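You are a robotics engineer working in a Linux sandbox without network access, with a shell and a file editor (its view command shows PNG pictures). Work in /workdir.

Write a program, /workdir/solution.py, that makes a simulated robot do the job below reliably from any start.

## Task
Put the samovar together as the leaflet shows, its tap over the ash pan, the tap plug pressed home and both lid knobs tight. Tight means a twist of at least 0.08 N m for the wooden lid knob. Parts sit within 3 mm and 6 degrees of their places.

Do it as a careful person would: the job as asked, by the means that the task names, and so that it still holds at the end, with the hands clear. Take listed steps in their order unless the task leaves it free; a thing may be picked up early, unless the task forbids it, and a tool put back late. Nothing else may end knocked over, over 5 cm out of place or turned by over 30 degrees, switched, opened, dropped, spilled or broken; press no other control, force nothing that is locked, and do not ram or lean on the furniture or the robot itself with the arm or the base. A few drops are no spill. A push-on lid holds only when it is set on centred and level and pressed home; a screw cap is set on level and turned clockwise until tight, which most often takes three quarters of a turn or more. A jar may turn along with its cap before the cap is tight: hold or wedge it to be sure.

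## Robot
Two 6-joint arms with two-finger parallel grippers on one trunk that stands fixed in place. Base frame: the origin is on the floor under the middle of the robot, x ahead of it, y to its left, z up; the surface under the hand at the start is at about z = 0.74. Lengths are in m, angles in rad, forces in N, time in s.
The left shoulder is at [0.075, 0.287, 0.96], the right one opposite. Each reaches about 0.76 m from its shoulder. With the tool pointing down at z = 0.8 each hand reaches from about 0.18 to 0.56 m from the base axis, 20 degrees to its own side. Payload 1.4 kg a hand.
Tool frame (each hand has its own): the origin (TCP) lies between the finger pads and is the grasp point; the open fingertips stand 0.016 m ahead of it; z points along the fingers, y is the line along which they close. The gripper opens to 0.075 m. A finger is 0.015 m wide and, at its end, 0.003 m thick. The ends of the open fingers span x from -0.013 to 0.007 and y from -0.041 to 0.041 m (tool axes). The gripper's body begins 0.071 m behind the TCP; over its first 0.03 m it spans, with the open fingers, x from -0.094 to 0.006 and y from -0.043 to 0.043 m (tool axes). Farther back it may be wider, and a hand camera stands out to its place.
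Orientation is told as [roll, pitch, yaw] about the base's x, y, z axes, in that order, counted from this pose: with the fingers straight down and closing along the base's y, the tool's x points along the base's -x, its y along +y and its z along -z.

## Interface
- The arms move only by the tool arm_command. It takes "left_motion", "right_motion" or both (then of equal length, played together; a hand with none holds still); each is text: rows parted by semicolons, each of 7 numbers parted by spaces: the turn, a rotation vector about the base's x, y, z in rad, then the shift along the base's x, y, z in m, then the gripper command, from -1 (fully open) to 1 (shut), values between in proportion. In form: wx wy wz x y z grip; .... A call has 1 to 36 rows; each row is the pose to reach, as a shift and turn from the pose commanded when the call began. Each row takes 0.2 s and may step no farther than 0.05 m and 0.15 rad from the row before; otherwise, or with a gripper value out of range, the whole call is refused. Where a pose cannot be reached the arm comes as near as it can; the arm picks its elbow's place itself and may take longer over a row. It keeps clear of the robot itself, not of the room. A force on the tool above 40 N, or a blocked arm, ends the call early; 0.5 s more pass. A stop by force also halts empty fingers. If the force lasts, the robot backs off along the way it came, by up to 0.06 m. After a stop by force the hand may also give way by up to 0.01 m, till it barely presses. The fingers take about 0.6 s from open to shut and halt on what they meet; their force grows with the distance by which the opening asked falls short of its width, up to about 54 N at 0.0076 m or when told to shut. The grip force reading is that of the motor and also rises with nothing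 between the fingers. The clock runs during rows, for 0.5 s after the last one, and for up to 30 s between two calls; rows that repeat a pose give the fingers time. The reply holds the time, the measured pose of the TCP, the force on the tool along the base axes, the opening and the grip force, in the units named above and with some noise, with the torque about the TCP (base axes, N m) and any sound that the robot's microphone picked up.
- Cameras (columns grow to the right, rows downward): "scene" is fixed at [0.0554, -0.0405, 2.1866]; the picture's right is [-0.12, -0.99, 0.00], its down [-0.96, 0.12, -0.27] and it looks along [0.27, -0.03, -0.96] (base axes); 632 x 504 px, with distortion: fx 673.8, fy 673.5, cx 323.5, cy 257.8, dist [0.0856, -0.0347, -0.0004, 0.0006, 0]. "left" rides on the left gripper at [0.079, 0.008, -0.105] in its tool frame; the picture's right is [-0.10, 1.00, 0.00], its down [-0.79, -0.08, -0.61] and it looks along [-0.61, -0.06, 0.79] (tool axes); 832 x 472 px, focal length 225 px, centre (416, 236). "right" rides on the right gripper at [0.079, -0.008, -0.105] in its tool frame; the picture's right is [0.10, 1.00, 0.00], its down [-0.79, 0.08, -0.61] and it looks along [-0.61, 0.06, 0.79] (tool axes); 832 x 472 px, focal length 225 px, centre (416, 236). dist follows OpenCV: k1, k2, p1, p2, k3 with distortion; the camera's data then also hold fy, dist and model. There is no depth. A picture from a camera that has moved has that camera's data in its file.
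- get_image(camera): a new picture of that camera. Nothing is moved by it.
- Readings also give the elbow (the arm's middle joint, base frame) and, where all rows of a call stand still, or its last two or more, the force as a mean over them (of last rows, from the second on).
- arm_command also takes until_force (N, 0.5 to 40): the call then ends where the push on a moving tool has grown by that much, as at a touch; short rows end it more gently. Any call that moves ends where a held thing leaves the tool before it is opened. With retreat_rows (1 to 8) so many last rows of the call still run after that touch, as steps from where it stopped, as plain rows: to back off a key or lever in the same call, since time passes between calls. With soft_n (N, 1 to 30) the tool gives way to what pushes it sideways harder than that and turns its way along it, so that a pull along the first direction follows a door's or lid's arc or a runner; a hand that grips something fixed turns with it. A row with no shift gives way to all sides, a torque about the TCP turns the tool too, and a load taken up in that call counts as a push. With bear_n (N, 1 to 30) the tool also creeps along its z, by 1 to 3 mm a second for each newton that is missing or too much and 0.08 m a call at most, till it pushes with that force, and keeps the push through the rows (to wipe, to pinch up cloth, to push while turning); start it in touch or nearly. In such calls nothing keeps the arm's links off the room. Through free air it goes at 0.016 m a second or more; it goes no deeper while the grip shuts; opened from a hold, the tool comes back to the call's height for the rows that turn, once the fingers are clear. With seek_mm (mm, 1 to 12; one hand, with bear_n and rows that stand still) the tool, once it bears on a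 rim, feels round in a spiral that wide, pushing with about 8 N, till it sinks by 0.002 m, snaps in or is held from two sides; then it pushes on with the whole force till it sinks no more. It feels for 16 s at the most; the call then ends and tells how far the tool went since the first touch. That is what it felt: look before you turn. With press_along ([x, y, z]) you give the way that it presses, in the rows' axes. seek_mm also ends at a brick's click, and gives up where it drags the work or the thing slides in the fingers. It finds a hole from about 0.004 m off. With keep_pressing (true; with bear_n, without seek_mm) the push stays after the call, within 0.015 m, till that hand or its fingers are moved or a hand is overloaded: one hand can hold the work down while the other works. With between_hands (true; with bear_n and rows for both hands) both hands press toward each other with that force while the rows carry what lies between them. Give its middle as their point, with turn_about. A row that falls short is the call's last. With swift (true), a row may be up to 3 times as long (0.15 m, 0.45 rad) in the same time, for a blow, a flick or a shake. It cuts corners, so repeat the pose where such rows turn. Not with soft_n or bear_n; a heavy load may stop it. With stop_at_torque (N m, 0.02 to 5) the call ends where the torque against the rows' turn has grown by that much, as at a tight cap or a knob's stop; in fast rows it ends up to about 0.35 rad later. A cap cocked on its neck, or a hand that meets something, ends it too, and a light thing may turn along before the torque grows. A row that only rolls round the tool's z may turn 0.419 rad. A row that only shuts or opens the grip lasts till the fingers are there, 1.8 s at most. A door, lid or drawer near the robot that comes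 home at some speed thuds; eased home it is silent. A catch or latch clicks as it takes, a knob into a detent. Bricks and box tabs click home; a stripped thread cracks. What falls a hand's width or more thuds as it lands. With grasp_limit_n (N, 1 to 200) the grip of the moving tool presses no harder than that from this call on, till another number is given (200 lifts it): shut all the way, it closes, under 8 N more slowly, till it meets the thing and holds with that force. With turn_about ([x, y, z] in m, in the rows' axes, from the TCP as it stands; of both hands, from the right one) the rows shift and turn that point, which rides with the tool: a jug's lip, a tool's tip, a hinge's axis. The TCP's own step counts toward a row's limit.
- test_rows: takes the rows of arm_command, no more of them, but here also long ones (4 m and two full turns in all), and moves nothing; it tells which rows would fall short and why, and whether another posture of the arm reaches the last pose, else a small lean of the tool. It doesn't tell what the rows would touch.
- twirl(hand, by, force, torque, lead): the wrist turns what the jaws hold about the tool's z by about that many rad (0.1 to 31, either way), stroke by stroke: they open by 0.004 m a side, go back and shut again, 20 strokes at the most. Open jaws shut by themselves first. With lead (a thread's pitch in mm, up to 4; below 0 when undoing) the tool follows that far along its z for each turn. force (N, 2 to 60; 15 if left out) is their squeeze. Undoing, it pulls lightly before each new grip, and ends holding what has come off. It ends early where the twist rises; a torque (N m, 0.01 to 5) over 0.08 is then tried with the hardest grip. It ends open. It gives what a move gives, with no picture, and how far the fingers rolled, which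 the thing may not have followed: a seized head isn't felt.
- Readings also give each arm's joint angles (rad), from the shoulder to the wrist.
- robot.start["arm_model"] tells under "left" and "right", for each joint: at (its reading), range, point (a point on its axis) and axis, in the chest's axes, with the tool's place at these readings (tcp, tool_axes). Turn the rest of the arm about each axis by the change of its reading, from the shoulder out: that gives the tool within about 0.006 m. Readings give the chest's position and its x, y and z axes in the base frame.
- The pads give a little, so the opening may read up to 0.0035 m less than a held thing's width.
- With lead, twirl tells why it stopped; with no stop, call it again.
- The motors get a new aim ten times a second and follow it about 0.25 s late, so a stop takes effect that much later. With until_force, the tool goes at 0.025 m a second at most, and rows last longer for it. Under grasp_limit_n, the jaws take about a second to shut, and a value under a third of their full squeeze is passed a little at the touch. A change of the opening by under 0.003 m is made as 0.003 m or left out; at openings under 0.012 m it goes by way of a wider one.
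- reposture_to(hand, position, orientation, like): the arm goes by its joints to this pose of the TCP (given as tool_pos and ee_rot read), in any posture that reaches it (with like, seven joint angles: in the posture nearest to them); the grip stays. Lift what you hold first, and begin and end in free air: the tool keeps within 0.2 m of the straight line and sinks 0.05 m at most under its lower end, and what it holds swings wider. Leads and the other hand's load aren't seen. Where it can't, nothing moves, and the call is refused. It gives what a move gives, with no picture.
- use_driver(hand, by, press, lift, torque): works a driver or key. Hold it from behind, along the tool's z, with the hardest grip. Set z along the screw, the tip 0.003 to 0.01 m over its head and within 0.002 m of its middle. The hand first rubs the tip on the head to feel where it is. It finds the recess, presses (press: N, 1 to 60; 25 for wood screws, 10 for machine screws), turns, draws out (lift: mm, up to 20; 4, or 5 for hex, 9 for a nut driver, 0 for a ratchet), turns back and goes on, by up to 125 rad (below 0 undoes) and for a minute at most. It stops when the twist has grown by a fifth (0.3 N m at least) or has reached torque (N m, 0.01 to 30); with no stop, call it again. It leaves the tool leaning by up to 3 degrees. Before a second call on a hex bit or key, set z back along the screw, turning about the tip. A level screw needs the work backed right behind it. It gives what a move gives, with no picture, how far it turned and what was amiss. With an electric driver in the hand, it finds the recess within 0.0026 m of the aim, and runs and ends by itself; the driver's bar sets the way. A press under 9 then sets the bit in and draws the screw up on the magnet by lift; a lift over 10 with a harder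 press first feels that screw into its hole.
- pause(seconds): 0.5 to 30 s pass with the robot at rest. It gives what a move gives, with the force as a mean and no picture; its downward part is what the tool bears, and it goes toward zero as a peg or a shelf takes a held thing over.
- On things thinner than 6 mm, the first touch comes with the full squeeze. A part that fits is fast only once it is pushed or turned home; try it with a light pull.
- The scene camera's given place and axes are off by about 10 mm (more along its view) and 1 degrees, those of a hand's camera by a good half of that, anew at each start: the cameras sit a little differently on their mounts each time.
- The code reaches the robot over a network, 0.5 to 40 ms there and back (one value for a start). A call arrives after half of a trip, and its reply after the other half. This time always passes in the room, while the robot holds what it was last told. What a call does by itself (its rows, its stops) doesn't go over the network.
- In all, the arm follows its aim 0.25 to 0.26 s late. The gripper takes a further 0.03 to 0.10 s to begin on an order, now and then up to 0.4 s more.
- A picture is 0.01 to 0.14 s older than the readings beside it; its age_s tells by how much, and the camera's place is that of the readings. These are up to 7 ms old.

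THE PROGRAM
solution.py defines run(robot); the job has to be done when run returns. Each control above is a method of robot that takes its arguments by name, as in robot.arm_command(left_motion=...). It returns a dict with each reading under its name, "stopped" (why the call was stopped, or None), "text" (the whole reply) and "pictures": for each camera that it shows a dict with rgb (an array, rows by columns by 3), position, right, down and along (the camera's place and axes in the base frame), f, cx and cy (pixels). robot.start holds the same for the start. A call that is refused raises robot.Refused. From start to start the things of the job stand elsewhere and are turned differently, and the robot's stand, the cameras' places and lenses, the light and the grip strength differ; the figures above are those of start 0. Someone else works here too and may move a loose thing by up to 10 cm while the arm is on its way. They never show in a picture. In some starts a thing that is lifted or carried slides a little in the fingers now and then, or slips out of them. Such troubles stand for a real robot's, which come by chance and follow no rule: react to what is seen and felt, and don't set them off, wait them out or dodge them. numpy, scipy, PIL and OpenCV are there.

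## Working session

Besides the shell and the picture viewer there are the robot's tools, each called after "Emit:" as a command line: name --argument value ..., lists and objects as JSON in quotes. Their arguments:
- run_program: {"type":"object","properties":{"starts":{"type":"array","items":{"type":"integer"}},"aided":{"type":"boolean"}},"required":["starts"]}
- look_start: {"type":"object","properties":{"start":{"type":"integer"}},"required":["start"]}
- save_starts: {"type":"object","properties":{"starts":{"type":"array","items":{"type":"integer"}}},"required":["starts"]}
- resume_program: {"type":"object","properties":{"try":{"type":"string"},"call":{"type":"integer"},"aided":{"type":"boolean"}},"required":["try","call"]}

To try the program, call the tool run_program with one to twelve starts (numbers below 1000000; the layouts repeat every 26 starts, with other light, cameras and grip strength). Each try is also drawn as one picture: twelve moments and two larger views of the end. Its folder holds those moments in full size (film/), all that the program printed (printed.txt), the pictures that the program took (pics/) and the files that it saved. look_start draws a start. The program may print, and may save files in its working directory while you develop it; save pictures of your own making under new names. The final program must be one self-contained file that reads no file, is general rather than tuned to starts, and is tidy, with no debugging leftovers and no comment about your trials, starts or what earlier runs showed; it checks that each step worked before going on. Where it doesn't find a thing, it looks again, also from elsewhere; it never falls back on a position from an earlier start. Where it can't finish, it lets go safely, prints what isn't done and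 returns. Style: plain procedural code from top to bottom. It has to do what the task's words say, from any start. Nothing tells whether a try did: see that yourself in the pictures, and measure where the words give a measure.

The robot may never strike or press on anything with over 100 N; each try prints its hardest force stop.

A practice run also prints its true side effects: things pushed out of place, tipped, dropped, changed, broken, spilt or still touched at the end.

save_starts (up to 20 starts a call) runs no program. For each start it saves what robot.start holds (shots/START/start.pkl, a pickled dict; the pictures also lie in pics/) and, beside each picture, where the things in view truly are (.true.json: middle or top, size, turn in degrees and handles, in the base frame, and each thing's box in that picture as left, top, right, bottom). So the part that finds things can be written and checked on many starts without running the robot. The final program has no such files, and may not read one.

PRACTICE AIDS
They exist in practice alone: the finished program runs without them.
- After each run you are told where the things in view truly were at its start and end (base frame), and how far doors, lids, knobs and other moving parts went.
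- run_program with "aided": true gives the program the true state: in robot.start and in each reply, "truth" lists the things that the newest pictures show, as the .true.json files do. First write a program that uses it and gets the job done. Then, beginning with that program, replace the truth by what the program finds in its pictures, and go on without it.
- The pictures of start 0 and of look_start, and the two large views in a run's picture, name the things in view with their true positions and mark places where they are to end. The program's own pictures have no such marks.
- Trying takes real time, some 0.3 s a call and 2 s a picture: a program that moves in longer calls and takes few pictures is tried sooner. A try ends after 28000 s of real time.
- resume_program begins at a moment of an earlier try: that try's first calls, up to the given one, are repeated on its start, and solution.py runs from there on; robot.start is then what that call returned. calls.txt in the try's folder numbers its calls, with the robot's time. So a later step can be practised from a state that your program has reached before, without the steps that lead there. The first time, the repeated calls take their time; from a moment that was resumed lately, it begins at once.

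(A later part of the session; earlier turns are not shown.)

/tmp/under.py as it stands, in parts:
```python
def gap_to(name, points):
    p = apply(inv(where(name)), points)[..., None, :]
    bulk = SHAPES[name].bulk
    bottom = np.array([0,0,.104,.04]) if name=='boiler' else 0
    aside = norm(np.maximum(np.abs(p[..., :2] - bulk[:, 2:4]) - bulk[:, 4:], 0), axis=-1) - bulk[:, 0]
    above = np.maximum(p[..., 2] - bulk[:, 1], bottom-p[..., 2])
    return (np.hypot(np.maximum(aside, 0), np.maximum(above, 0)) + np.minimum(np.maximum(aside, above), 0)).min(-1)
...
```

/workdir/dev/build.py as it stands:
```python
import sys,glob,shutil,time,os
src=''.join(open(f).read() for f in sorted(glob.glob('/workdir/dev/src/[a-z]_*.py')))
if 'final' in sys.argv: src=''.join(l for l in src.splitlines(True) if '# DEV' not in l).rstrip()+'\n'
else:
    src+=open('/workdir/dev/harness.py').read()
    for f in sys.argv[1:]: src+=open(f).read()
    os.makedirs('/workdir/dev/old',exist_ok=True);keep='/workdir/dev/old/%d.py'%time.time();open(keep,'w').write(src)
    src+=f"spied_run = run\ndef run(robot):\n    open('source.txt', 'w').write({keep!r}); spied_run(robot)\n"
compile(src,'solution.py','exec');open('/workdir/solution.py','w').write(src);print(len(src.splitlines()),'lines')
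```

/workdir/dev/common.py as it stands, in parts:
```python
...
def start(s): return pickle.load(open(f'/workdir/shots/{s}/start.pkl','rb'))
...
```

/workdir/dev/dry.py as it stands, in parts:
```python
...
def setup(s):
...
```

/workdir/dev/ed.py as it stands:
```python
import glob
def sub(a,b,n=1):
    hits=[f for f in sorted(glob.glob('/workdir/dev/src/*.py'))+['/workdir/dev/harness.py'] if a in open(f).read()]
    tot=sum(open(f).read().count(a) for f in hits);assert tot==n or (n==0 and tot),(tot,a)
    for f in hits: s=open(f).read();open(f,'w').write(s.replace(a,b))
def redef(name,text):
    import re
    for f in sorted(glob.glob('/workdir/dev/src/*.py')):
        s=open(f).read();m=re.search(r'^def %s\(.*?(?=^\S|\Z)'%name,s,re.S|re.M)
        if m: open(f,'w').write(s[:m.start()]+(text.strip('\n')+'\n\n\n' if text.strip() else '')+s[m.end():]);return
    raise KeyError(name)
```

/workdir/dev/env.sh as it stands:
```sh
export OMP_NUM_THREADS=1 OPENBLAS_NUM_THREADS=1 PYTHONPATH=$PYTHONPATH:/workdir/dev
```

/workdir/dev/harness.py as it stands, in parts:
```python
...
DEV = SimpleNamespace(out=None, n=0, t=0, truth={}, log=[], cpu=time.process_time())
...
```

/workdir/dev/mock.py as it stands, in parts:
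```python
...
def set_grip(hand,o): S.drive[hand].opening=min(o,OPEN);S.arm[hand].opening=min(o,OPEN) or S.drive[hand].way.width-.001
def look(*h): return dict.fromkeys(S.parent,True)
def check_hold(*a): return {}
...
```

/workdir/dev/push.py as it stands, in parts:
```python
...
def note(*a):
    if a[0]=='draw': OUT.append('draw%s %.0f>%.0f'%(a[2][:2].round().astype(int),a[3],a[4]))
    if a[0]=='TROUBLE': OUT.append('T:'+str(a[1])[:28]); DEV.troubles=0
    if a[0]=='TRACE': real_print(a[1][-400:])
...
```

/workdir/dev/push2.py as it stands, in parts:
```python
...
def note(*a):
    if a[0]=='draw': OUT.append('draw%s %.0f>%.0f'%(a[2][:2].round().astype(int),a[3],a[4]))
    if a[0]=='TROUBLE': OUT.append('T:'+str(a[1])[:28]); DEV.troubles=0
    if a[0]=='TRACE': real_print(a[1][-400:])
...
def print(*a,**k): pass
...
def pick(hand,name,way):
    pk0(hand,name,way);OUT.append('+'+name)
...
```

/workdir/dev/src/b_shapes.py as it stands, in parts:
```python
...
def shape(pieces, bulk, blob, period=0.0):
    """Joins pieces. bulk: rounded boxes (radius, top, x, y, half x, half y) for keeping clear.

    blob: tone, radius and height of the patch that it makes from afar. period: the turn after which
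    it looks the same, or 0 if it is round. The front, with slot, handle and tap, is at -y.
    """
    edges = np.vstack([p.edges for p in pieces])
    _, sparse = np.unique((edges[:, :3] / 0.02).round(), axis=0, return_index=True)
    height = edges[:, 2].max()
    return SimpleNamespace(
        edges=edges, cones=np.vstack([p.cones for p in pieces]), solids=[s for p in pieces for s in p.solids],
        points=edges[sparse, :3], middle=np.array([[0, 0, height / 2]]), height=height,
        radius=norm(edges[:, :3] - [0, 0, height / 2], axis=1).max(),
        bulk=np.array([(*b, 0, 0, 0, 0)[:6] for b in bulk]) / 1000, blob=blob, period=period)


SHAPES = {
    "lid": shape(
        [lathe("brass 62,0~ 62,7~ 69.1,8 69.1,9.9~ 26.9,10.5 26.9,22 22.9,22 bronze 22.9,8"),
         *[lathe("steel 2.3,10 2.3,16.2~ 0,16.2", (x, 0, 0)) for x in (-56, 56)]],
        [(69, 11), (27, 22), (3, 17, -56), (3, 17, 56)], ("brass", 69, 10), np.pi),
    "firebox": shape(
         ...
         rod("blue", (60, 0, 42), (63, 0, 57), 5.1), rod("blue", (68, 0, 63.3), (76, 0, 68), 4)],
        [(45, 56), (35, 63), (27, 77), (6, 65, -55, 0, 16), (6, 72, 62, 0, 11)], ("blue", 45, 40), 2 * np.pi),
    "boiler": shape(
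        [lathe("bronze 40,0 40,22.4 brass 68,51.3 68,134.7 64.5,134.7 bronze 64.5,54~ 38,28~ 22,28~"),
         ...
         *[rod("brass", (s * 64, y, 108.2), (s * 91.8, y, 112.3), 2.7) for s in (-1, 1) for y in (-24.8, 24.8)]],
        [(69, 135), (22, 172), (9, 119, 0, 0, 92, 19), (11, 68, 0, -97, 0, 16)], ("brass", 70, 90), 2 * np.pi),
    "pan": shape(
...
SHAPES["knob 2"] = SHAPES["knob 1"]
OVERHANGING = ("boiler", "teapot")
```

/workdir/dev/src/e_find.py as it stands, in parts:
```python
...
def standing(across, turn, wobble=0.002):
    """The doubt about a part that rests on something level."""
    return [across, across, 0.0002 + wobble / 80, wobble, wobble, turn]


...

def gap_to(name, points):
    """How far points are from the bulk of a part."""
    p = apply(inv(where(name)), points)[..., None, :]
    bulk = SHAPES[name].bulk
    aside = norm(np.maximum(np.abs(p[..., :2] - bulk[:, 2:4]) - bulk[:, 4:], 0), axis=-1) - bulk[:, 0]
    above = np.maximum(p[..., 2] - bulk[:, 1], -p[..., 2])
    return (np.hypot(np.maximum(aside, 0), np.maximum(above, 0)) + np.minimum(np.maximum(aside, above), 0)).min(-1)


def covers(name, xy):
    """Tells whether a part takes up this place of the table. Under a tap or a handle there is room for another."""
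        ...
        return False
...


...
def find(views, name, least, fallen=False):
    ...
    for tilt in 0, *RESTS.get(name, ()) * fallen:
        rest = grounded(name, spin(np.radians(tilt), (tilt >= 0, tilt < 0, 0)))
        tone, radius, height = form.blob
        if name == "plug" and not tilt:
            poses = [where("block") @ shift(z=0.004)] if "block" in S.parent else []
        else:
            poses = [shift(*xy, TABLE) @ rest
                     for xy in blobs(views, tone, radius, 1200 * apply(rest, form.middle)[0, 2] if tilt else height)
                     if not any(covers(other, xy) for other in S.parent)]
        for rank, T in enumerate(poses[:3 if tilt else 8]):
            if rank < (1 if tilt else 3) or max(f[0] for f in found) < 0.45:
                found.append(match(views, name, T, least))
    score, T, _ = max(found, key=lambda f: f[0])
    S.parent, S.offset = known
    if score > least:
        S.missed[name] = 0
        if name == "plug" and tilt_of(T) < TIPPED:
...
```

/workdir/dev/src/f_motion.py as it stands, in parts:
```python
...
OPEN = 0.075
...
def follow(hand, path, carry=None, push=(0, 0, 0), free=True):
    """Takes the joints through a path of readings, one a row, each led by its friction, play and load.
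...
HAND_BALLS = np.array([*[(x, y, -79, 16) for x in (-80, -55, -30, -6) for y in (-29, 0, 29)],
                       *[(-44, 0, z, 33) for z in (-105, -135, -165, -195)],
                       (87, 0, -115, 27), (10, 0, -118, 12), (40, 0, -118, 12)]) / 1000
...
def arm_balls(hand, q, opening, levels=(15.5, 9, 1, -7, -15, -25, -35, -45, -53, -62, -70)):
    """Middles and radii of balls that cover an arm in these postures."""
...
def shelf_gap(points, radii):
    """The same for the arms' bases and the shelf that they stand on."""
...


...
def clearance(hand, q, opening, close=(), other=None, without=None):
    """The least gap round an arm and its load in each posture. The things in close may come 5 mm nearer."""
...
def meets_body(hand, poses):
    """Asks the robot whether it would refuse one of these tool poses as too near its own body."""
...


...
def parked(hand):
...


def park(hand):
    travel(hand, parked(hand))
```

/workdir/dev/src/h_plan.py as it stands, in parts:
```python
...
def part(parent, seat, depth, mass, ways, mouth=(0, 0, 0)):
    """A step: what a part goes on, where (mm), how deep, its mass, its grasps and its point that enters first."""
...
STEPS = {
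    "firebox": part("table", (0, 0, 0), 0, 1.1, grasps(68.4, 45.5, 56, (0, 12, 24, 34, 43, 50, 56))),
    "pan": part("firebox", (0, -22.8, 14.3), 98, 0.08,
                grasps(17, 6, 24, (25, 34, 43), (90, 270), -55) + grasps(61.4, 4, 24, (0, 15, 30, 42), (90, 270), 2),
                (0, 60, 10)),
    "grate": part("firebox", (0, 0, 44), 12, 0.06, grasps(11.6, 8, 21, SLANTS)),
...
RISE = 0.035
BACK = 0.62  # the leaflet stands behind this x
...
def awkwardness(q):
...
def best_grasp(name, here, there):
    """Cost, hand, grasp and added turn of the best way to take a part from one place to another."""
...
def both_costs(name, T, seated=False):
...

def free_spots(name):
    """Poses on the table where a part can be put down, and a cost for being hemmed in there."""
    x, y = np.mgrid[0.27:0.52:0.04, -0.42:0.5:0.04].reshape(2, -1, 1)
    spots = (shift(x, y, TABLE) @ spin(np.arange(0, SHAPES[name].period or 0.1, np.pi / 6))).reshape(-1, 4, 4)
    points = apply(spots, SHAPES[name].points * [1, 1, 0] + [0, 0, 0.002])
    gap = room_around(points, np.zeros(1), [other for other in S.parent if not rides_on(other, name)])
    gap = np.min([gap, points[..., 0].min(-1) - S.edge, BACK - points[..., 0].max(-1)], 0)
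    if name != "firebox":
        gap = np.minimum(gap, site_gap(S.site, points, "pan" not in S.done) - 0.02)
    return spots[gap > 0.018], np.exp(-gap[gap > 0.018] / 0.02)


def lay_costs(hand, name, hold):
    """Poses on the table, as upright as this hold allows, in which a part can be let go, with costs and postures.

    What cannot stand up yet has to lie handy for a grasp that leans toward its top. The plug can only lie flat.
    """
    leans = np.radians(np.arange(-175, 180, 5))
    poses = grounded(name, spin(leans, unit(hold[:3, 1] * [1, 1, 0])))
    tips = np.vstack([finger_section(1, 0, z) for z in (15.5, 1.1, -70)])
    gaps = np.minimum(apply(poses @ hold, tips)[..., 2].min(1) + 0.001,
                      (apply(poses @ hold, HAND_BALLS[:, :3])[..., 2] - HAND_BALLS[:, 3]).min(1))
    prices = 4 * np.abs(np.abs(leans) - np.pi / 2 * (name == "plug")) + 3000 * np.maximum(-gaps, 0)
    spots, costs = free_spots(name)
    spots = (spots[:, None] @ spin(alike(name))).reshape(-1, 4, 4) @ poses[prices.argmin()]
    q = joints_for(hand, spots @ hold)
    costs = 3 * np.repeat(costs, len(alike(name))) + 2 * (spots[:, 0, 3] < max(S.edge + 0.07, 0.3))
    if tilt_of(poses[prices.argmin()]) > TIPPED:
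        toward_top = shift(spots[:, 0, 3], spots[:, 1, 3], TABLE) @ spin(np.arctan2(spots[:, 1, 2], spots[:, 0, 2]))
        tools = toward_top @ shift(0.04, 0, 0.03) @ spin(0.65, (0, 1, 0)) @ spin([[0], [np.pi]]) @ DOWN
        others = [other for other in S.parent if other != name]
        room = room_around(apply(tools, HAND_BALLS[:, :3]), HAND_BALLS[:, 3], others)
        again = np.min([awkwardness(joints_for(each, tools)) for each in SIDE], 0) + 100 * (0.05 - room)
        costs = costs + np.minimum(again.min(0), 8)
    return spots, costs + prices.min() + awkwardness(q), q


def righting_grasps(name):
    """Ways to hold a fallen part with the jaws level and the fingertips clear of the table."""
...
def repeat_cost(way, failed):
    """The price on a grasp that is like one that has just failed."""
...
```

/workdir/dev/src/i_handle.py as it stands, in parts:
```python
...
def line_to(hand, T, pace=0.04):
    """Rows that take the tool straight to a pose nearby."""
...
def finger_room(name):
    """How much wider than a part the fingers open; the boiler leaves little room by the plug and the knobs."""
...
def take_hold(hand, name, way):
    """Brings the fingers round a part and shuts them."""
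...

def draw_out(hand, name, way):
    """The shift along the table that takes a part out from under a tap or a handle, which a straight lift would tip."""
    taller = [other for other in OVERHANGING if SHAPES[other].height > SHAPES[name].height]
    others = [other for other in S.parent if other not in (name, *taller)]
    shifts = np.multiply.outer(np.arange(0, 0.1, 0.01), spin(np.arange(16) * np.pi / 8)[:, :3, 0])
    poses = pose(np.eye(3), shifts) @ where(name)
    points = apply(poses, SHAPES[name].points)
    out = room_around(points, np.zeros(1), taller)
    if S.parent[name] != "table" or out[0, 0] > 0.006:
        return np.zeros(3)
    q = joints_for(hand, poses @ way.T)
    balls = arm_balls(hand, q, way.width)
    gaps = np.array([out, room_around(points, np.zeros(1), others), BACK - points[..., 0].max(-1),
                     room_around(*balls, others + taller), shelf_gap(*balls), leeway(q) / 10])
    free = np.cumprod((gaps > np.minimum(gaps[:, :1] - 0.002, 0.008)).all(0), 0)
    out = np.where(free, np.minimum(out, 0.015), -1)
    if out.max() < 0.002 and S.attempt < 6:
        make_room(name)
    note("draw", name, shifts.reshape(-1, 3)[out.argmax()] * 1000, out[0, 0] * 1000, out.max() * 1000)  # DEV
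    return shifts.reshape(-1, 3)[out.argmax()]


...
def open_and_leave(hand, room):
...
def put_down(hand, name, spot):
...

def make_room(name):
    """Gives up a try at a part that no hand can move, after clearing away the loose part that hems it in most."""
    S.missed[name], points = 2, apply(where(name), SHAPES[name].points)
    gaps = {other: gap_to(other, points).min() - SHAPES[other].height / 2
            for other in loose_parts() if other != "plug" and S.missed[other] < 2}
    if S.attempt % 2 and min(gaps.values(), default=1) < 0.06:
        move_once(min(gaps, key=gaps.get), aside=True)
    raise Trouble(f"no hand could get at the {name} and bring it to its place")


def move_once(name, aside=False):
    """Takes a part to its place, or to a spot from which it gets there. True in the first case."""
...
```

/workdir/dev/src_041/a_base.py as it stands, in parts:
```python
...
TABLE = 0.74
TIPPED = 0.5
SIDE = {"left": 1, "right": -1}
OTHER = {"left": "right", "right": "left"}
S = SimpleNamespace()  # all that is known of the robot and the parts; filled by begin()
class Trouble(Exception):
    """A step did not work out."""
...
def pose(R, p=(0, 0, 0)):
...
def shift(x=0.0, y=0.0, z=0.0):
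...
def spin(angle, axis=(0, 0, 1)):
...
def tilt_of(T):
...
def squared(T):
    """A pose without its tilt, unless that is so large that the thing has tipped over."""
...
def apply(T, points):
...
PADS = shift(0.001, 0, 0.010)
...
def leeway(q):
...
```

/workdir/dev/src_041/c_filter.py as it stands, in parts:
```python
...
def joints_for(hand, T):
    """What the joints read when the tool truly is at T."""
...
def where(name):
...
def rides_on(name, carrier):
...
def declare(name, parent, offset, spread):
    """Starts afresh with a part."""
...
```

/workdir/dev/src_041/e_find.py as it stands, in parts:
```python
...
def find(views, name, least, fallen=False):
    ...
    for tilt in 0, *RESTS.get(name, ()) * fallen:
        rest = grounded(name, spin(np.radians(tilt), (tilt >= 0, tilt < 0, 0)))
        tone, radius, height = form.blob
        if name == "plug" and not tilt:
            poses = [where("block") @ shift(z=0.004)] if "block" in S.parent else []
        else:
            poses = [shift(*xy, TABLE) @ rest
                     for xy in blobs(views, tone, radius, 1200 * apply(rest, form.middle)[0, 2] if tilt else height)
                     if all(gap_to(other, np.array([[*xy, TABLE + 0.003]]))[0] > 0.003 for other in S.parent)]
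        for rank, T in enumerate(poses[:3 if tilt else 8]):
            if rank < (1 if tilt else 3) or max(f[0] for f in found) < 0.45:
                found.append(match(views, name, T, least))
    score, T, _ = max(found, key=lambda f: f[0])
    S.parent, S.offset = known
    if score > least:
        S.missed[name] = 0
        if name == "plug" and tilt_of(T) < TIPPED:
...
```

```bash
cd /workdir/dev; . env.sh; cp -r src src_044; cat > e1.py <<'EOF'
from ed import *
sub('''OVERHANGING = ("boiler", "teapot")
''','')
redef('covers','')
sub('''if not any(covers(other, xy) for other in S.parent)]''','''if all(gap_to(other, np.array([[*xy, TABLE + 0.003]]))[0] > 0.003 for other in S.parent)]''')
sub('''(radius, top, x, y, half x, half y) for''','''(radius, top, x, y, half x, half y, bottom) for''')
sub('''(*b, 0, 0, 0, 0)[:6]''','''(*b, 0, 0, 0, 0, 0)[:7]''')
sub('''(9, 119, 0, 0, 92, 19), (11, 68, 0, -97, 0, 16)]''','''(9, 119, 0, 0, 92, 19, 104), (11, 68, 0, -97, 0, 16, 40)]''')
sub('''        [(45, 56), (35, 63), (27, 77), (6, 65, -55, 0, 16), (6, 72, 62, 0, 11)], ("blue", 45, 40), 2 * np.pi),
''','''        [(45, 56), (35, 63), (27, 77), (6, 65, -55, 0, 16, 0, 23), (6, 72, 62, 0, 11, 0, 26)],
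        ("blue", 45, 40), 2 * np.pi),
''')
sub('''def gap_to(name, points):
    """How far points are from the bulk of a part."""''','''def gap_to(name, points, filled=False):
    """How far points are from the bulk of a part. If filled, the room under its tap and handles counts too."""''')
sub('''bulk[:, 4:], 0), axis=-1) - bulk[:, 0]''','''bulk[:, 4:6], 0), axis=-1) - bulk[:, 0]''')
sub('''p[..., 2] - bulk[:, 1], -p[..., 2])''','''p[..., 2] - bulk[:, 1], (0 if filled else bulk[:, 6]) - p[..., 2])''')
redef('room_around','''
def room_around(points, radii, names, filled=False):
    """The least gap between each set of balls and these parts."""
    gaps, radii = np.full(points.shape[:-1], 0.05), np.broadcast_to(radii, points.shape[:-1])
    for name in names:
        near = norm(points - apply(where(name), SHAPES[name].middle), axis=-1) - radii < SHAPES[name].radius + 0.05
        gaps[near] = np.minimum(gaps[near], gap_to(name, points[near], filled) - radii[near])
    return gaps.min(-1)
''')
sub('''    gap = room_around(points, np.zeros(1), [other for other in S.parent if not rides_on(other, name)])
''','''    gap = room_around(points, 0, all_but(name), filled=True)
''')
sub('''def free_spots(name):''','''def all_but(name):
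    return [other for other in S.parent if not rides_on(other, name)]


def free_spots(name):''')
sub('''        others = [other for other in S.parent if other != name]
        room = room_around(apply(tools, HAND_BALLS[:, :3]), HAND_BALLS[:, 3], others)
''','''        room = room_around(apply(tools, HAND_BALLS[:, :3]), HAND_BALLS[:, 3], all_but(name))
''')
redef('draw_out','''
def free_slides(hand, name, way):
    """The shifts along the table, shortest first, by which a hand can drag a part without meeting anything."""
    slides = pose(np.eye(3), np.multiply.outer(np.arange(0, 0.1, 0.01), spin(np.arange(16) * np.pi / 8)[:, :3, 0]))
    points, q = apply(slides @ where(name), SHAPES[name].points), joints_for(hand, slides @ where(name) @ way.T)
    balls = arm_balls(hand, q, way.width)
    gaps = np.array([*[gap_to(other, points).min(-1) for other in all_but(name)],
                     points[..., 0].min(-1) - S.edge, BACK - points[..., 0].max(-1),
                     room_around(*balls, all_but(name)), shelf_gap(*balls), leeway(q) / 10])
    return slides[np.cumprod((gaps > np.minimum(gaps[:, :1] - 0.002, 0.008)).all(0), 0) > 0]


def room_to_rise(name, poses):
    """The least gap to the boiler and the teapot, with their taps and handles, as a part rises from these poses."""
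    taller = [other for other in ("boiler", "teapot") if SHAPES[other].height > SHAPES[name].height]
    return np.min([room_around(apply(up @ poses, SHAPES[name].points), 0, taller, filled=True)
                   for up in shift(z=[0, 0.05, 0.1])], 0)


def draw_out(hand, name, way):
    """The shift that takes a part out from under a tap or a handle, which a straight lift would tip over."""
    if S.parent[name] != "table" or room_to_rise(name, where(name)) > 0.006:
        return np.zeros(2)
    slides = free_slides(hand, name, way)
    room = np.minimum(room_to_rise(name, slides @ where(name)), 0.015)
    if room.max() < 0.002 and S.attempt < 6:
        make_room(name)
    note("draw", name, slides[room.argmax(), :2, 3] * 1000, room[0] * 1000, room.max() * 1000)  # DEV
    return slides[room.argmax(), :2, 3]
''')
sub('''def make_room(name):
    """Gives up a try at a part that no hand can move, after clearing away the loose part that hems it in most."""
''','''def tease_out(name):
    """Drags a light part out of a corner, if a hand fits in there with its jaws leaning sideways."""
    T = squared(where(name))
    level = righting_grasps(name) if tilt_of(T) > TIPPED else STEPS[name].ways
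    ways = [SimpleNamespace(**{**vars(way), "T": way.T @ PADS @ spin(lean, (1, 0, 0)) @ inv(PADS), "lean": lean})
            for way, lean in product(level, (-0.35, -0.18, 0.18, 0.35))]
    options = []
    for hand, way in product(SIDE, ways):
        q = joints_for(hand, shift(z=[0, RISE]) @ T @ way.T)
        cost = awkwardness(q).max() + 3 * abs(way.lean) + sum(repeat_cost(way, failed) for _, failed in S.failed)
        opening = min(way.width + finger_room(name), OPEN)
        if cost < np.inf and clearance(hand, q, opening, [name, "table", "block"], parked(OTHER[hand])).min() > 0.0045:
            options.append((cost, hand, way))
    for _, hand, way in sorted(options, key=lambda option: option[0])[:30]:
        slides = free_slides(hand, name, way)
        lengths, reach = norm(slides[:, :2, 3], axis=1), norm((slides @ T)[:, :2, 3] - [0.06, 0.3 * SIDE[hand]], axis=1)
        room = np.minimum(room_around(apply(slides @ T, SHAPES[name].points), 0, all_but(name)),
                          room_to_rise(name, slides @ T))
        best = np.argmax(room - 0.05 * lengths - np.maximum(reach - 0.48, 0))
        if lengths[best] > 0.02 and not meets_body(hand, [T @ way.T, slides[best] @ T @ way.T]):
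            note("tease", name, slides[best, :2, 3] * 1000, room[0] * 1000, room[best] * 1000, hand, np.degrees([way.slant, way.lean]))  # DEV
            S.failed.append((hand, way))
            park(OTHER[hand])
            take_hold(hand, name, way)
            follow(hand, line_to(hand, slides[best] @ where(hand), 0.02), free=False)
            S.offset[name], S.missed[name] = slides[best] @ S.offset[name], 2
            open_and_leave(hand, 0.02)
            return


def make_room(name):
    """Gives up a try at a part that no hand can move, after clearing away what hems it in or dragging it out."""
''')
sub('''        move_once(min(gaps, key=gaps.get), aside=True)
    raise''','''        move_once(min(gaps, key=gaps.get), aside=True)
    elif S.attempt and S.parent[name] == "table" and STEPS[name].mass < 0.2:
        tease_out(name)
    raise''')
EOF
python e1.py; grep -n "S.missed" src/d_vision.py; sed -n '/^def track/,/^def /p' src/d_vision.py; grep -n "room_around\|gap_to(" src/*.py | cut -c1-170
```

```text
269:            S.missed[name] = 0
271:            S.missed[name] += 1
def track(view, names):
    """Fits known parts in a picture, the surest first, and updates the filter. Tells which in sight are there."""
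    eye = camera_frame(view.arm)[0][:3, 3]
    seen = {}
    for name in sorted(names, key=lambda n: norm(where(n)[:3, 3] - eye) / min(SHAPES[n].radius, 0.05)):
        T, spread, link = expect(view, name)
        least_share, least_score = 0.25, 0.46
        if name in [S.focus, *S.done]:
            least_share, least_score = 0.03, 0.28 if name == "plug" else 0.36
        if S.parent[name] in SIDE:
            least_score = 0.2
        share = colour_match(view, name, T)[1] if norm(T[:3, 3]) < 0.7 else 0
        fitted = share >= least_share and fit_part(view, name, T, spread)
        if not fitted:
            continue
        poor = fitted.surprise > 3 or fitted.score < 0.48
        if poor and S.parent[name] == "table" and share > (0.3 if name == S.focus else 0.5):
            nudge = standing(0.005, 0.06)
            wider = spread + covariance(name, nudge)
            second = fit_part(view, name, T, wider)
            if (second and second.score > max(0.48, fitted.score + (0.08 if fitted.surprise < 3 else -0.01))
                    and colour_match(view, name, second.T)[0] > 0.7):
                doubt(name, nudge)
                fitted, spread = second, wider
                note("nudged", name, second.move * 1000)  # DEV
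        colour, share = colour_match(view, name, fitted.T)
        unsure = share < 0.5 and name not in [S.focus, *S.done]
        seen[name] = bool(fitted.score > least_score - 0.09 * (colour > 0.92) and colour > least_score + 0.05
                          and fitted.surprise < (2.5 if unsure else 4.5))
        note("track", name, seen[name], fitted.score, colour, share, fitted.size, fitted.surprise, fitted.move * 1000)  # DEV
        if seen[name]:
            absorb(link, spread, fitted)
            S.missed[name] = 0
        elif share > 0.4 and fitted.size > 60 and fitted.score * colour < 0.2:
            S.missed[name] += 1
    return seen


src/e_find.py:54:def gap_to(name, points, filled=False):
src/e_find.py:172:                     if all(gap_to(other, np.array([[*xy, TABLE + 0.003]]))[0] > 0.003 for other in S.parent)]
src/f_motion.py:193:def room_around(points, radii, names, filled=False):
src/f_motion.py:198:        gaps[near] = np.minimum(gaps[near], gap_to(name, points[near], filled) - radii[near])
src/f_motion.py:228:        room_around(points, radii, [name for name in standing_parts if name not in close]),
src/f_motion.py:229:        room_around(points, radii, [name for name in standing_parts if name in close]) + 0.005], 0)
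src/h_plan.py:169:    gap = room_around(points, 0, all_but(name), filled=True)
src/h_plan.py:194:        room = room_around(apply(tools, HAND_BALLS[:, :3]), HAND_BALLS[:, 3], all_but(name))
src/i_handle.py:123:    gaps = np.array([*[gap_to(other, points).min(-1) for other in all_but(name)],
src/i_handle.py:125:                     room_around(*balls, all_but(name)), shelf_gap(*balls), leeway(q) / 10])
src/i_handle.py:132:    return np.min([room_around(apply(up @ poses, SHAPES[name].points), 0, taller, filled=True)
src/i_handle.py:556:        room = np.minimum(room_around(apply(slides @ T, SHAPES[name].points), 0, all_but(name)),
src/i_handle.py:573:    gaps = {other: gap_to(other, points).min() - SHAPES[other].height / 2
src/i_handle.py:602:        if min(gap_to(name, apply(inv(hauled) @ where(other), SHAPES[other].points)).min(),
src/i_handle.py:603:               room_around(*arm_balls(hand, joints_for(hand, hauled @ where(name) @ way.T), OPEN), [other])) < 0.01:
```

```bash
cd /workdir/dev; . env.sh; cat > e1.py <<'EOF'
from ed import *
redef('room_to_rise','')
sub('''(0 if filled else bulk[:, 6])''','''(-1 if filled else bulk[:, 6])''')
sub('''If filled, the room under its tap and handles counts too.''','''If filled, all the room under it counts as its own.''')
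sub('''    if S.parent[name] != "table" or room_to_rise(name, where(name)) > 0.006:
        return np.zeros(2)
    slides = free_slides(hand, name, way)
    room = np.minimum(room_to_rise(name, slides @ where(name)), 0.015)
''','''    taller = [other for other in ("boiler", "teapot") if SHAPES[other].height > SHAPES[name].height]
    points = apply(where(name), SHAPES[name].points)
    if S.parent[name] != "table" or room_around(points, 0, taller, filled=True) > 0.006:
        return np.zeros(2)
    slides = free_slides(hand, name, way)
    room = np.minimum(room_around(apply(slides, points), 0, taller, filled=True), 0.015)
''')
sub('''        room = np.minimum(room_around(apply(slides @ T, SHAPES[name].points), 0, all_but(name)),
                          room_to_rise(name, slides @ T))
''','''        room = room_around(apply(slides @ T, SHAPES[name].points), 0, all_but(name), filled=True)
''')
EOF
python e1.py; sed -i "s/^    if a\[0\]=='TROUBLE'/    if a[0]=='tease': OUT.append('dtease%s %.0f>%.0f'%(a[2].round().astype(int),a[3],a[4]))\n&/; s/\[:28\]/[:12]/" push.py; time timeout 575 python push.py $(seq 13 25)
```

```text
  13 firebox  [52.0 5.0] ok draw[-40   0] -9>15 +firebox
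  15 pan  [56.0 50.0] FAIL T:no hand coul +grate T:no hand coul dtease[-83  34] 50>40 T:the pan has  dtease[-83  34] 50>40 T:the pan has  dtease[-83  34] 50>40 T:the pan has 
  17 pan  [53.0 36.0] ok draw[ 8 18] 1>15 +pan
  18 grate  [58.0 38.0] ok draw[ 0 30] -7>15 +grate
  19 strainer  [40.0 8.0] FAIL T:no hand coul T:no hand coul T:no hand coul T:no hand coul T:no hand coul T:no hand coul T:no hand coul T:no hand coul T:no hand coul
  20 knob 2  [40.0 15.0] FAIL T:no hand coul dtease[35 35] -5>50 T:the knob 2 h dtease[50  0] -5>50 T:the knob 2 h dtease[50  0] -5>50 T:the knob 2 h dtease[50  0] -5>50 T:the knob 2 h
  21 pan  [50.0 21.0] ok draw[ 0 50] -9>15 +pan
  22 firebox  [55.0 6.0] ok draw[-50   0] -9>15 +firebox
  24 pan aside [40.0 22.0] ok T:no hand coul +boiler T:no hand coul +pan
  24 pan  [51.0 44.0] ok draw[ 0 30] -3>15 +pan +pan
Counter({'ok': 161, 'FAIL': 3})
real	6m55.577s
user	6m53.314s
sys	0m2.163s
```

```bash
cd /workdir/dev; . env.sh; time timeout 575 python push.py $(seq 0 12)
```

```text
  0 pan  [56.0 29.0] ok draw[-14  14] 5>15 +pan
  1 knob 1  [35.0 3.0] ok T:no hand coul +crown T:no hand coul +knob 1 +knob 1
  3 firebox  [51.0 13.0] ok draw[-15 -37] -9>15 +firebox
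  4 knob 1  [21.0 -2.0] ok +knob 1 T:the right ar +knob 1
  5 pan  [53.0 24.0] ok T:no hand coul +boiler T:no hand coul +pan
  6 grate  [58.0 39.0] ok draw[ 0 40] -9>15 +grate
  7 pan  [47.0 38.0] ok draw[ 0 30] -10>15 +pan
  8 cap  [38.0 -9.0] FAIL T:no hand coul T:no hand coul T:no hand coul T:no hand coul T:no hand coul T:no hand coul T:no hand coul T:no hand coul T:no hand coul
  9 knob 2  [41.0 8.0] FAIL T:no hand coul dtease[19 46] 2>50 T:the knob 2 h dtease[40  0] 2>50 T:the knob 2 h dtease[40  0] 2>50 T:the knob 2 h dtease[37 15] 2>50 T:the knob 2 h
  11 knob 1  [39.0 8.0] FAIL T:no hand coul T:no hand coul T:no hand coul T:no hand coul T:no hand coul T:no hand coul T:no hand coul T:no hand coul T:no hand coul
Counter({'ok': 163, 'FAIL': 3})
real	8m4.569s
user	8m2.596s
sys	0m1.824s
```

```bash
cd /workdir/dev; . env.sh; cat > hem2.py <<'EOF'
exec(open('dry.py').read().split('if __name__')[0])
setup(20);S.attempt=0
S.site=shift(.30,.08,TABLE)@spin(np.pi)
for n in list(S.parent): del S.parent[n]
declare('firebox','table',S.site,standing(.001,.01));S.done=['firebox']
for n in ['pan','grate','boiler','plug','lid']: declare(n,STEPS[n].parent,STEPS[n].seat,standing(.001,.01));S.done.append(n)
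def ok(name,T,leans,room):
    W=np.array([w.T@PADS@spin(l,(1,0,0))@inv(PADS) for l in leans for w in STEPS[name].ways])
    for hand in SIDE:
        q=joints_for(hand,shift(z=[[0],[RISE]])@T@W);q=q[:,awkwardness(q).max(0)<np.inf]
        if q.size and clearance(hand,q,min(STEPS[name].ways[0].width+room,OPEN),[name,'table'],parked(OTHER[hand])).min(0).max()>.0045: return '.'
    return 'X'
for name,r in ('knob 1',12),('strainer',28),('cap',27):
  for gap in 35,27,20,14,8:
    row=name+' %2d '%gap
    for leans,room in ((0,-.35,-.18,.18,.35),.022),((0,-.35,-.18,.18,.35),.01),((0,-.5,-.25,.25,.5),.022),((0,-.5,-.25,.25,.5),.01):
      for y in np.arange(.12,.035,-.02):
        T=shift(.36+(r+gap)/1000,y,TABLE);declare(name,'table',T,standing(.001,.01));row+=ok(name,T,leans,room)
      row+='  '
    print(row,flush=True)
  del S.parent[name]
EOF
time timeout 570 python hem2.py
```

```text
knob 1 35 .....  .....  .....  .....  
knob 1 27 .....  .....  .XXX.  .....  
knob 1 20 ..XX.  ..X..  .XXX.  ..X..  
knob 1 14 ..XX.  ..XX.  .XXXX  ..XX.  
knob 1  8 XXXXX  .XXXX  XXXXX  .XXX.  
strainer 35 .....  .....  .....  .....  
strainer 27 .....  .....  .....  .....  
strainer 20 ..X..  .....  .....  .....  
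strainer 14 ..X..  ..X..  .....  ..XX.  
strainer  8 ..XX.  ..XX.  ..X..  .XXX.  
cap 35 .....  .....  .....  .....  
cap 27 .....  .....  .....  .....  
cap 20 .....  .....  .....  .....  
cap 14 .XXX.  .....  .....  .....  
cap  8 .XXX.  .....  .XXX.  .....  
real	1m7.361s
user	0m57.006s
sys	0m10.316s
```

```bash
cd /workdir/dev; . env.sh; sed -i 's/^def look(\*h): return dict.fromkeys(S.parent,True)/def look(*h): S.missed.update(dict.fromkeys(S.missed,0));return dict.fromkeys(S.parent,True)/' mock.py; cat > /tmp/x2.py <<'EOF'
p0 = persist
def bring(name, spot):
    S.focus = name; S.failed = []; S.attempt = 0
    for _ in range(3):
        c, hand, way, turn = best_grasp(name, both_costs(name, squared(where(name))), both_costs(name, spot))
        if c < np.inf: break
        S.seat_costs[name] = both_costs(name, spot); p0(name, True)
    S.focus = name
    pick(hand, name, way); put_down(hand, name, spot @ turn)
def persist(name, aside=False):
    if name == 'boiler' and not aside:
        rng = np.random.default_rng(int(abs(S.robot.start['left_tool_pos'][0]) * 1e4))
        DEV.victim = v = ['knob 1', 'strainer', 'knob 2', 'cap', 'crown'][rng.integers(5)]
        keep = S.parent['boiler'], S.offset['boiler']; S.parent['boiler'], S.offset['boiler'] = 'firebox', STEPS['boiler'].seat
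        for k in range(200):
            spot = S.site @ shift(-0.06 - SHAPES[v].bulk[0, 0] - rng.uniform(0.02 - k * 5e-5, 0.05), rng.uniform(-.04, .04))
            if room_around(apply(spot, SHAPES[v].points), 0, all_but(v)) > 0.012 and min(c.min() for c in both_costs(v, spot).values()) == np.inf: break
        S.parent['boiler'], S.offset['boiler'] = keep
        print('victim', v, k, (inv(S.site) @ spot)[:2, 3] * 1000)
        bring(v, spot)
    if name == 'plug' and not aside:
        p0(DEV.victim, True); raise Trouble('enough')
    p0(name, aside)
EOF
python build.py /tmp/x2.py
```

```text
2454 lines
```

Emit:
run_program --starts '[98,99,101,105,96]' --aided true

```text
start 98: the program ran to its end; ended at 478 s after 290 calls; force stops 0; side effects: none; picture: runs/045_start98/film.png
truly, at the start (base frame, m): samovar firebox middle [0.542, -0.007, 0.768], turned -83.0 degrees; ash pan middle [0.318, 0.208, 0.752], turned -52.0 degrees; fire grate middle [0.567, 0.397, 0.75], turned -168.0 degrees; brass boiler middle [0.59, 0.201, 0.826], turned 92.0 degrees; boiler lid middle [0.543, -0.179, 0.751], turned 7.0 degrees; teapot crown middle [0.408, -0.115, 0.759], turned 168.0 degrees; enamel teapot middle [0.538, -0.411, 0.778], turned 51.0 degrees; tea strainer middle [0.344, -0.302, 0.756], turned -81.0 degrees; enamel teapot lid middle [0.259, 0.045, 0.754], turned 41.0 degrees; tap plug middle [0.44, 0.34, 0.769], turned -104.0 degrees; wooden lid knob middle [0.382, 0.026, 0.751], turned -91.0 degrees; wooden lid knob middle [0.453, 0.189, 0.751], turned -77.0 degrees; key block middle [0.44, 0.34, 0.748], turned -104.0 degrees
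truly, at the end (base frame, m): samovar firebox middle [0.312, 0.138, 0.768], turned 180.0 degrees; ash pan middle [0.313, 0.161, 0.766], turned 180.0 degrees; fire grate middle [0.312, 0.138, 0.794], turned 116.0 degrees; brass boiler middle [0.312, 0.162, 0.87], turned 179.0 degrees; boiler lid middle [0.543, -0.179, 0.751], turned 7.0 degrees; teapot crown middle [0.408, -0.115, 0.759], turned 168.0 degrees; enamel teapot middle [0.538, -0.411, 0.778], turned 51.0 degrees; tea strainer middle [0.344, -0.302, 0.756], turned -81.0 degrees; enamel teapot lid middle [0.322, -0.063, 0.754], turned 71.0 degrees; tap plug middle [0.44, 0.34, 0.769], turned -104.0 degrees; wooden lid knob middle [0.382, 0.026, 0.751], turned -91.0 degrees; wooden lid knob middle [0.321, 0.374, 0.751], turned -78.0 degrees; key block middle [0.44, 0.34, 0.748], turned -104.0 degrees
gauge [-12.0 3.6 -2.1] median 1.5 teapot(4mm -0deg) missing []
Trying again, since the pan is not where it was.
victim knob 1 0 [-100.9 13.1]
Trying again, since no hand could get at the knob 1 and bring it to its place.
Trying again, since no hand could get at the knob 1 and bring it to its place.
Stopping, since enough. Not done: plug, lid, knob 1, knob 2, crown, teapot, strainer, cap
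done 4 off:
calls 290 time 477.6 cpu 61

start 99: the program ran to its end; ended at 483 s after 282 calls; force stops 0; side effects: none; picture: runs/045_start99/film.png
truly, at the start (base frame, m): samovar firebox middle [0.604, -0.021, 0.768], turned -98.0 degrees; ash pan middle [0.387, 0.186, 0.752], turned -115.0 degrees; fire grate middle [0.449, 0.48, 0.75], turned 145.0 degrees; brass boiler middle [0.605, 0.18, 0.826], turned -92.0 degrees; boiler lid middle [0.509, -0.224, 0.751], turned 23.0 degrees; teapot crown middle [0.474, 0.019, 0.759], turned 166.0 degrees; enamel teapot middle [0.532, -0.414, 0.778], turned -156.0 degrees; tea strainer middle [0.313, -0.215, 0.756], turned -152.0 degrees; enamel teapot lid middle [0.359, -0.096, 0.754], turned -26.0 degrees; tap plug middle [0.475, 0.371, 0.769], turned -77.0 degrees; wooden lid knob middle [0.288, -0.045, 0.751], turned 69.0 degrees; wooden lid knob middle [0.696, 0.314, 0.751], turned 101.0 degrees; key block middle [0.475, 0.371, 0.748], turned -77.0 degrees
truly, at the end (base frame, m): samovar firebox middle [0.321, 0.108, 0.768], turned -178.0 degrees; ash pan middle [0.32, 0.131, 0.766], turned -178.0 degrees; brass boiler middle [0.321, 0.134, 0.87], turned -177.0 degrees; boiler lid middle [0.509, -0.224, 0.751], turned 23.0 degrees; teapot crown middle [0.351, 0.467, 0.759], turned -44.0 degrees; enamel teapot middle [0.532, -0.414, 0.778], turned -156.0 degrees; tea strainer middle [0.313, -0.215, 0.756], turned -152.0 degrees; enamel teapot lid middle [0.359, -0.096, 0.754], turned -26.0 degrees; tap plug middle [0.475, 0.371, 0.769], turned -77.0 degrees; wooden lid knob middle [0.288, -0.045, 0.751], turned 69.0 degrees; wooden lid knob middle [0.696, 0.314, 0.751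], turned 101.0 degrees; key block middle [0.475, 0.371, 0.748], turned -77.0 degrees
gauge [-9.2 -1.5 -18.5] median 2.2 teapot(7mm -1deg) missing []
victim crown 1 [-119.2 21.6]
Trying again, since no hand could get at the crown and bring it to its place.
Trying again, since no hand could get at the crown and bring it to its place.
Stopping, since enough. Not done: plug, lid, knob 1, knob 2, crown, teapot, strainer, cap
done 4 off:
calls 282 time 482.7 cpu 62

start 101: the program ran to its end; ended at 591 s after 349 calls; force stops 0; side effects: none; picture: runs/045_start101/film.png
truly, at the start (base frame, m): samovar firebox middle [0.506, 0.117, 0.768], turned -51.0 degrees; ash pan middle [0.273, 0.495, 0.752], turned 161.0 degrees; fire grate middle [0.522, 0.565, 0.75], turned 151.0 degrees; brass boiler middle [0.616, 0.362, 0.826], turned -171.0 degrees; boiler lid middle [0.57, -0.076, 0.751], turned 90.0 degrees; teapot crown middle [0.408, -0.072, 0.759], turned -131.0 degrees; enamel teapot middle [0.519, -0.27, 0.778], turned -119.0 degrees; tea strainer middle [0.33, 0.068, 0.756], turned -172.0 degrees; enamel teapot lid middle [0.282, -0.019, 0.754], turned -103.0 degrees; tap plug middle [0.288, 0.372, 0.769], turned -55.0 degrees; wooden lid knob middle [0.465, 0.293, 0.751], turned 42.0 degrees; wooden lid knob middle [0.446, 0.241, 0.751], turned 145.0 degrees; key block middle [0.288, 0.372, 0.748], turned -55.0 degrees
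truly, at the end (base frame, m): samovar firebox middle [0.31, 0.106, 0.768], turned -180.0 degrees; ash pan middle [0.309, 0.129, 0.766], turned -180.0 degrees; brass boiler middle [0.311, 0.133, 0.87], turned -179.0 degrees; boiler lid middle [0.57, -0.076, 0.751], turned 90.0 degrees; teapot crown middle [0.408, -0.072, 0.759], turned -131.0 degrees; enamel teapot middle [0.519, -0.27, 0.778], turned -119.0 degrees; tea strainer middle [0.469, 0.426, 0.756], turned -97.0 degrees; enamel teapot lid middle [0.282, -0.019, 0.754], turned -103.0 degrees; tap plug middle [0.288, 0.372, 0.769], turned -55.0 degrees; wooden lid knob middle [0.465, 0.293, 0.751], turned 42.0 degrees; wooden lid knob middle [0.348, 0.309, 0.751], turned 174.0 degrees; key block middle [0.288, 0.372, 0.748], turned -55.0 degrees; cone disc middle [0.405, -0.837, 0.773], turned -90.0 degrees; cone disc middle [0.327, -0.881, 0.773], turned -90.0 degrees
gauge [-4.3 -4.9 -12.2] median 1.5  missing []
Trying again, since the pan is not where it was.
Trying again, since the left arm stopped in row 6 (left hand): the held thing left the tool.
Trying again, since the left arm stopped in row 6 (left hand): the held thing left the tool.
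victim knob 1 1 [-110.4 -23.9]
Trying again, since no hand could get at the knob 1 and bring it to its place.
Trying again, since no hand could get at the knob 1 and bring it to its place.
Stopping, since enough. Not done: plug, lid, knob 1, knob 2, crown, teapot, strainer, cap
done 4 off:
calls 349 time 591.3 cpu 71

start 105: the program ran to its end; ended at 484 s after 285 calls; force stops 0; side effects: none; picture: runs/045_start105/film.png
truly, at the start (base frame, m): samovar firebox middle [0.598, 0.042, 0.768], turned -175.0 degrees; ash pan middle [0.353, 0.145, 0.752], turned -134.0 degrees; fire grate middle [0.526, 0.382, 0.75], turned -101.0 degrees; brass boiler middle [0.7, 0.339, 0.826], turned 97.0 degrees; boiler lid middle [0.547, -0.202, 0.751], turned 87.0 degrees; teapot crown middle [0.396, 0.0, 0.759], turned 160.0 degrees; enamel teapot middle [0.509, -0.436, 0.778], turned 2.0 degrees; tea strainer middle [0.337, -0.113, 0.756], turned 120.0 degrees; enamel teapot lid middle [0.364, -0.377, 0.754], turned 68.0 degrees; tap plug middle [0.54, 0.283, 0.769], turned -67.0 degrees; wooden lid knob middle [0.283, 0.035, 0.751], turned 171.0 degrees; wooden lid knob middle [0.304, 0.361, 0.751], turned -118.0 degrees; key block middle [0.54, 0.283, 0.748], turned -67.0 degrees
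truly, at the end (base frame, m): samovar firebox middle [0.364, 0.122, 0.768], turned -179.0 degrees; ash pan middle [0.363, 0.145, 0.766], turned -179.0 degrees; brass boiler middle [0.362, 0.148, 0.87], turned -180.0 degrees; boiler lid middle [0.547, -0.202, 0.751], turned 87.0 degrees; teapot crown middle [0.433, -0.06, 0.759], turned 159.0 degrees; enamel teapot middle [0.509, -0.436, 0.778], turned 2.0 degrees; tea strainer middle [0.337, -0.113, 0.756], turned 120.0 degrees; enamel teapot lid middle [0.364, -0.377, 0.754], turned 68.0 degrees; tap plug middle [0.54, 0.283, 0.769], turned -67.0 degrees; wooden lid knob middle [0.283, 0.035, 0.751], turned 171.0 degrees; wooden lid knob middle [0.312, 0.302, 0.751], turned -163.0 degrees
gauge [-5.0 -1.1 -1.6] median 1.9 teapot(6mm 0deg) missing []
victim knob 1 1 [-116.8 -11.5]
Trying again, since no hand could get at the knob 1 and bring it to its place.
Trying again, since no hand could get at the knob 1 and bring it to its place.
Stopping, since enough. Not done: plug, lid, knob 1, knob 2, crown, teapot, strainer, cap
done 4 off:
calls 285 time 484.3 cpu 57

start 96: the program ran to its end; ended at 499 s after 281 calls; force stops 0; side effects: none; picture: runs/045_start96/film.png
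truly, at the start (base frame, m): samovar firebox middle [0.542, 0.024, 0.768], turned -60.0 degrees; ash pan middle [0.366, 0.069, 0.752], turned -139.0 degrees; fire grate middle [0.571, 0.437, 0.75], turned 97.0 degrees; brass boiler middle [0.573, 0.265, 0.826], turned -100.0 degrees; boiler lid middle [0.557, -0.166, 0.751], turned 161.0 degrees; teapot crown middle [0.39, -0.135, 0.759], turned 26.0 degrees; enamel teapot middle [0.533, -0.379, 0.778], turned -143.0 degrees; tea strainer middle [0.328, -0.382, 0.756], turned -22.0 degrees; enamel teapot lid middle [0.366, -0.253, 0.754], turned -123.0 degrees; tap plug middle [0.326, 0.312, 0.769], turned -94.0 degrees; wooden lid knob middle [0.307, 0.233, 0.751], turned 161.0 degrees; wooden lid knob middle [0.505, 0.532, 0.751], turned -39.0 degrees; key block middle [0.326, 0.312, 0.748], turned -94.0 degrees
truly, at the end (base frame, m): samovar firebox middle [0.335, 0.043, 0.768], turned 165.0 degrees; brass boiler middle [0.343, 0.067, 0.87], turned 165.0 degrees; boiler lid middle [0.557, -0.166, 0.751], turned 161.0 degrees; teapot crown middle [0.39, -0.135, 0.759], turned 26.0 degrees; enamel teapot middle [0.533, -0.379, 0.778], turned -143.0 degrees; tea strainer middle [0.328, -0.382, 0.756], turned -22.0 degrees; enamel teapot lid middle [0.48, 0.3, 0.754], turned -43.0 degrees; tap plug middle [0.326, 0.312, 0.769], turned -94.0 degrees; wooden lid knob middle [0.307, 0.233, 0.751], turned 161.0 degrees; wooden lid knob middle [0.505, 0.532, 0.751], turned -39.0 degrees; key block middle [0.326, 0.312, 0.748], turned -94.0 degrees
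gauge [-13.5 0.7 -2.1] median 2.4 teapot(6mm -1deg) strainer(4mm 0deg) missing []
Trying again, since the left arm stopped in row 9 (left hand): the held thing left the tool.
victim cap 1 [-114.0 4.8]
Trying again, since no hand could get at the cap and bring it to its place.
Trying again, since no hand could get at the cap and bring it to its place.
Stopping, since enough. Not done: plug, lid, knob 1, knob 2, crown, teapot, strainer, cap
done 4 off:
calls 281 time 498.7 cpu 56
```

```bash
cd /workdir/dev; . env.sh; grep -h " tease " ../runs/045_*/notes.txt; time timeout 560 python mock.py $(seq 0 25) | tr '\n' ';'; python build.py final; python lint.py; awk 'length>120' ../solution.py | wc -l; grep -c "DEV\|note(" ../solution.py; cp ../solution.py final_046.py; cp -r src src_046
```

```text
304 496 tease knob 1 [40.0 0.0] -1.68 50.00 left [-38.0 -10.3]
245 404 tease knob 1 [37.0 15.3] 2.14 50.00 left [-20.0 -10.3]
235 398 tease cap [49.5 49.5] -9.00 50.00 left [-38.0 -10.3]
246 388 tease knob 1 [50.0 0.0] -9.00 50.00 left [-38.0 -20.1]
243 398 tease crown [-0.0 -80.0] -9.00 45.46 left [-38.0 -10.3]
The samovar is put together.;0 [28 -8] 150 12 869;The samovar is put together.;1 [38 14] 180 12 902;The samovar is put together.;2 [28 -2] 150 12 872;The samovar is put together.;3 [30 14] 180 12 853;The samovar is put together.;4 [29  4] 150 12 946;The samovar is put together.;5 [30  6] 165 12 798;The samovar is put together.;6 [31  6] 180 12 837;The samovar is put together.;7 [30 10] 180 12 838 novantage:cap:look_over;The samovar is put together.;8 [28 -8] 165 12 889;The samovar is put together.;9 [31  4] 180 12 883;The samovar is put together.;10 [34  8] 165 12 946;The samovar is put together.;11 [30 12] 180 12 836;The samovar is put together.;12 [31 10] 180 12 807;The samovar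 is put together.;13 [31  2] 165 12 994;The samovar is put together.;14 [32  2] 165 12 1009;The samovar is put together.;15 [31 12] 180 12 830 novantage:cap:look_over;The samovar is put together.;16 [29 10] 180 12 847;The samovar is put together.;17 [33  8] 180 12 813;The samovar is put together.;18 [32  4] 165 12 947;The samovar is put together.;19 [31 10] 180 12 855 novantage:cap:look_over;The samovar is put together.;20 [30 12] 180 12 848;2307 lines
unused top {'run'}
[]
0
0
real	9m20.008s
user	9m16.713s
sys	0m3.164s
```

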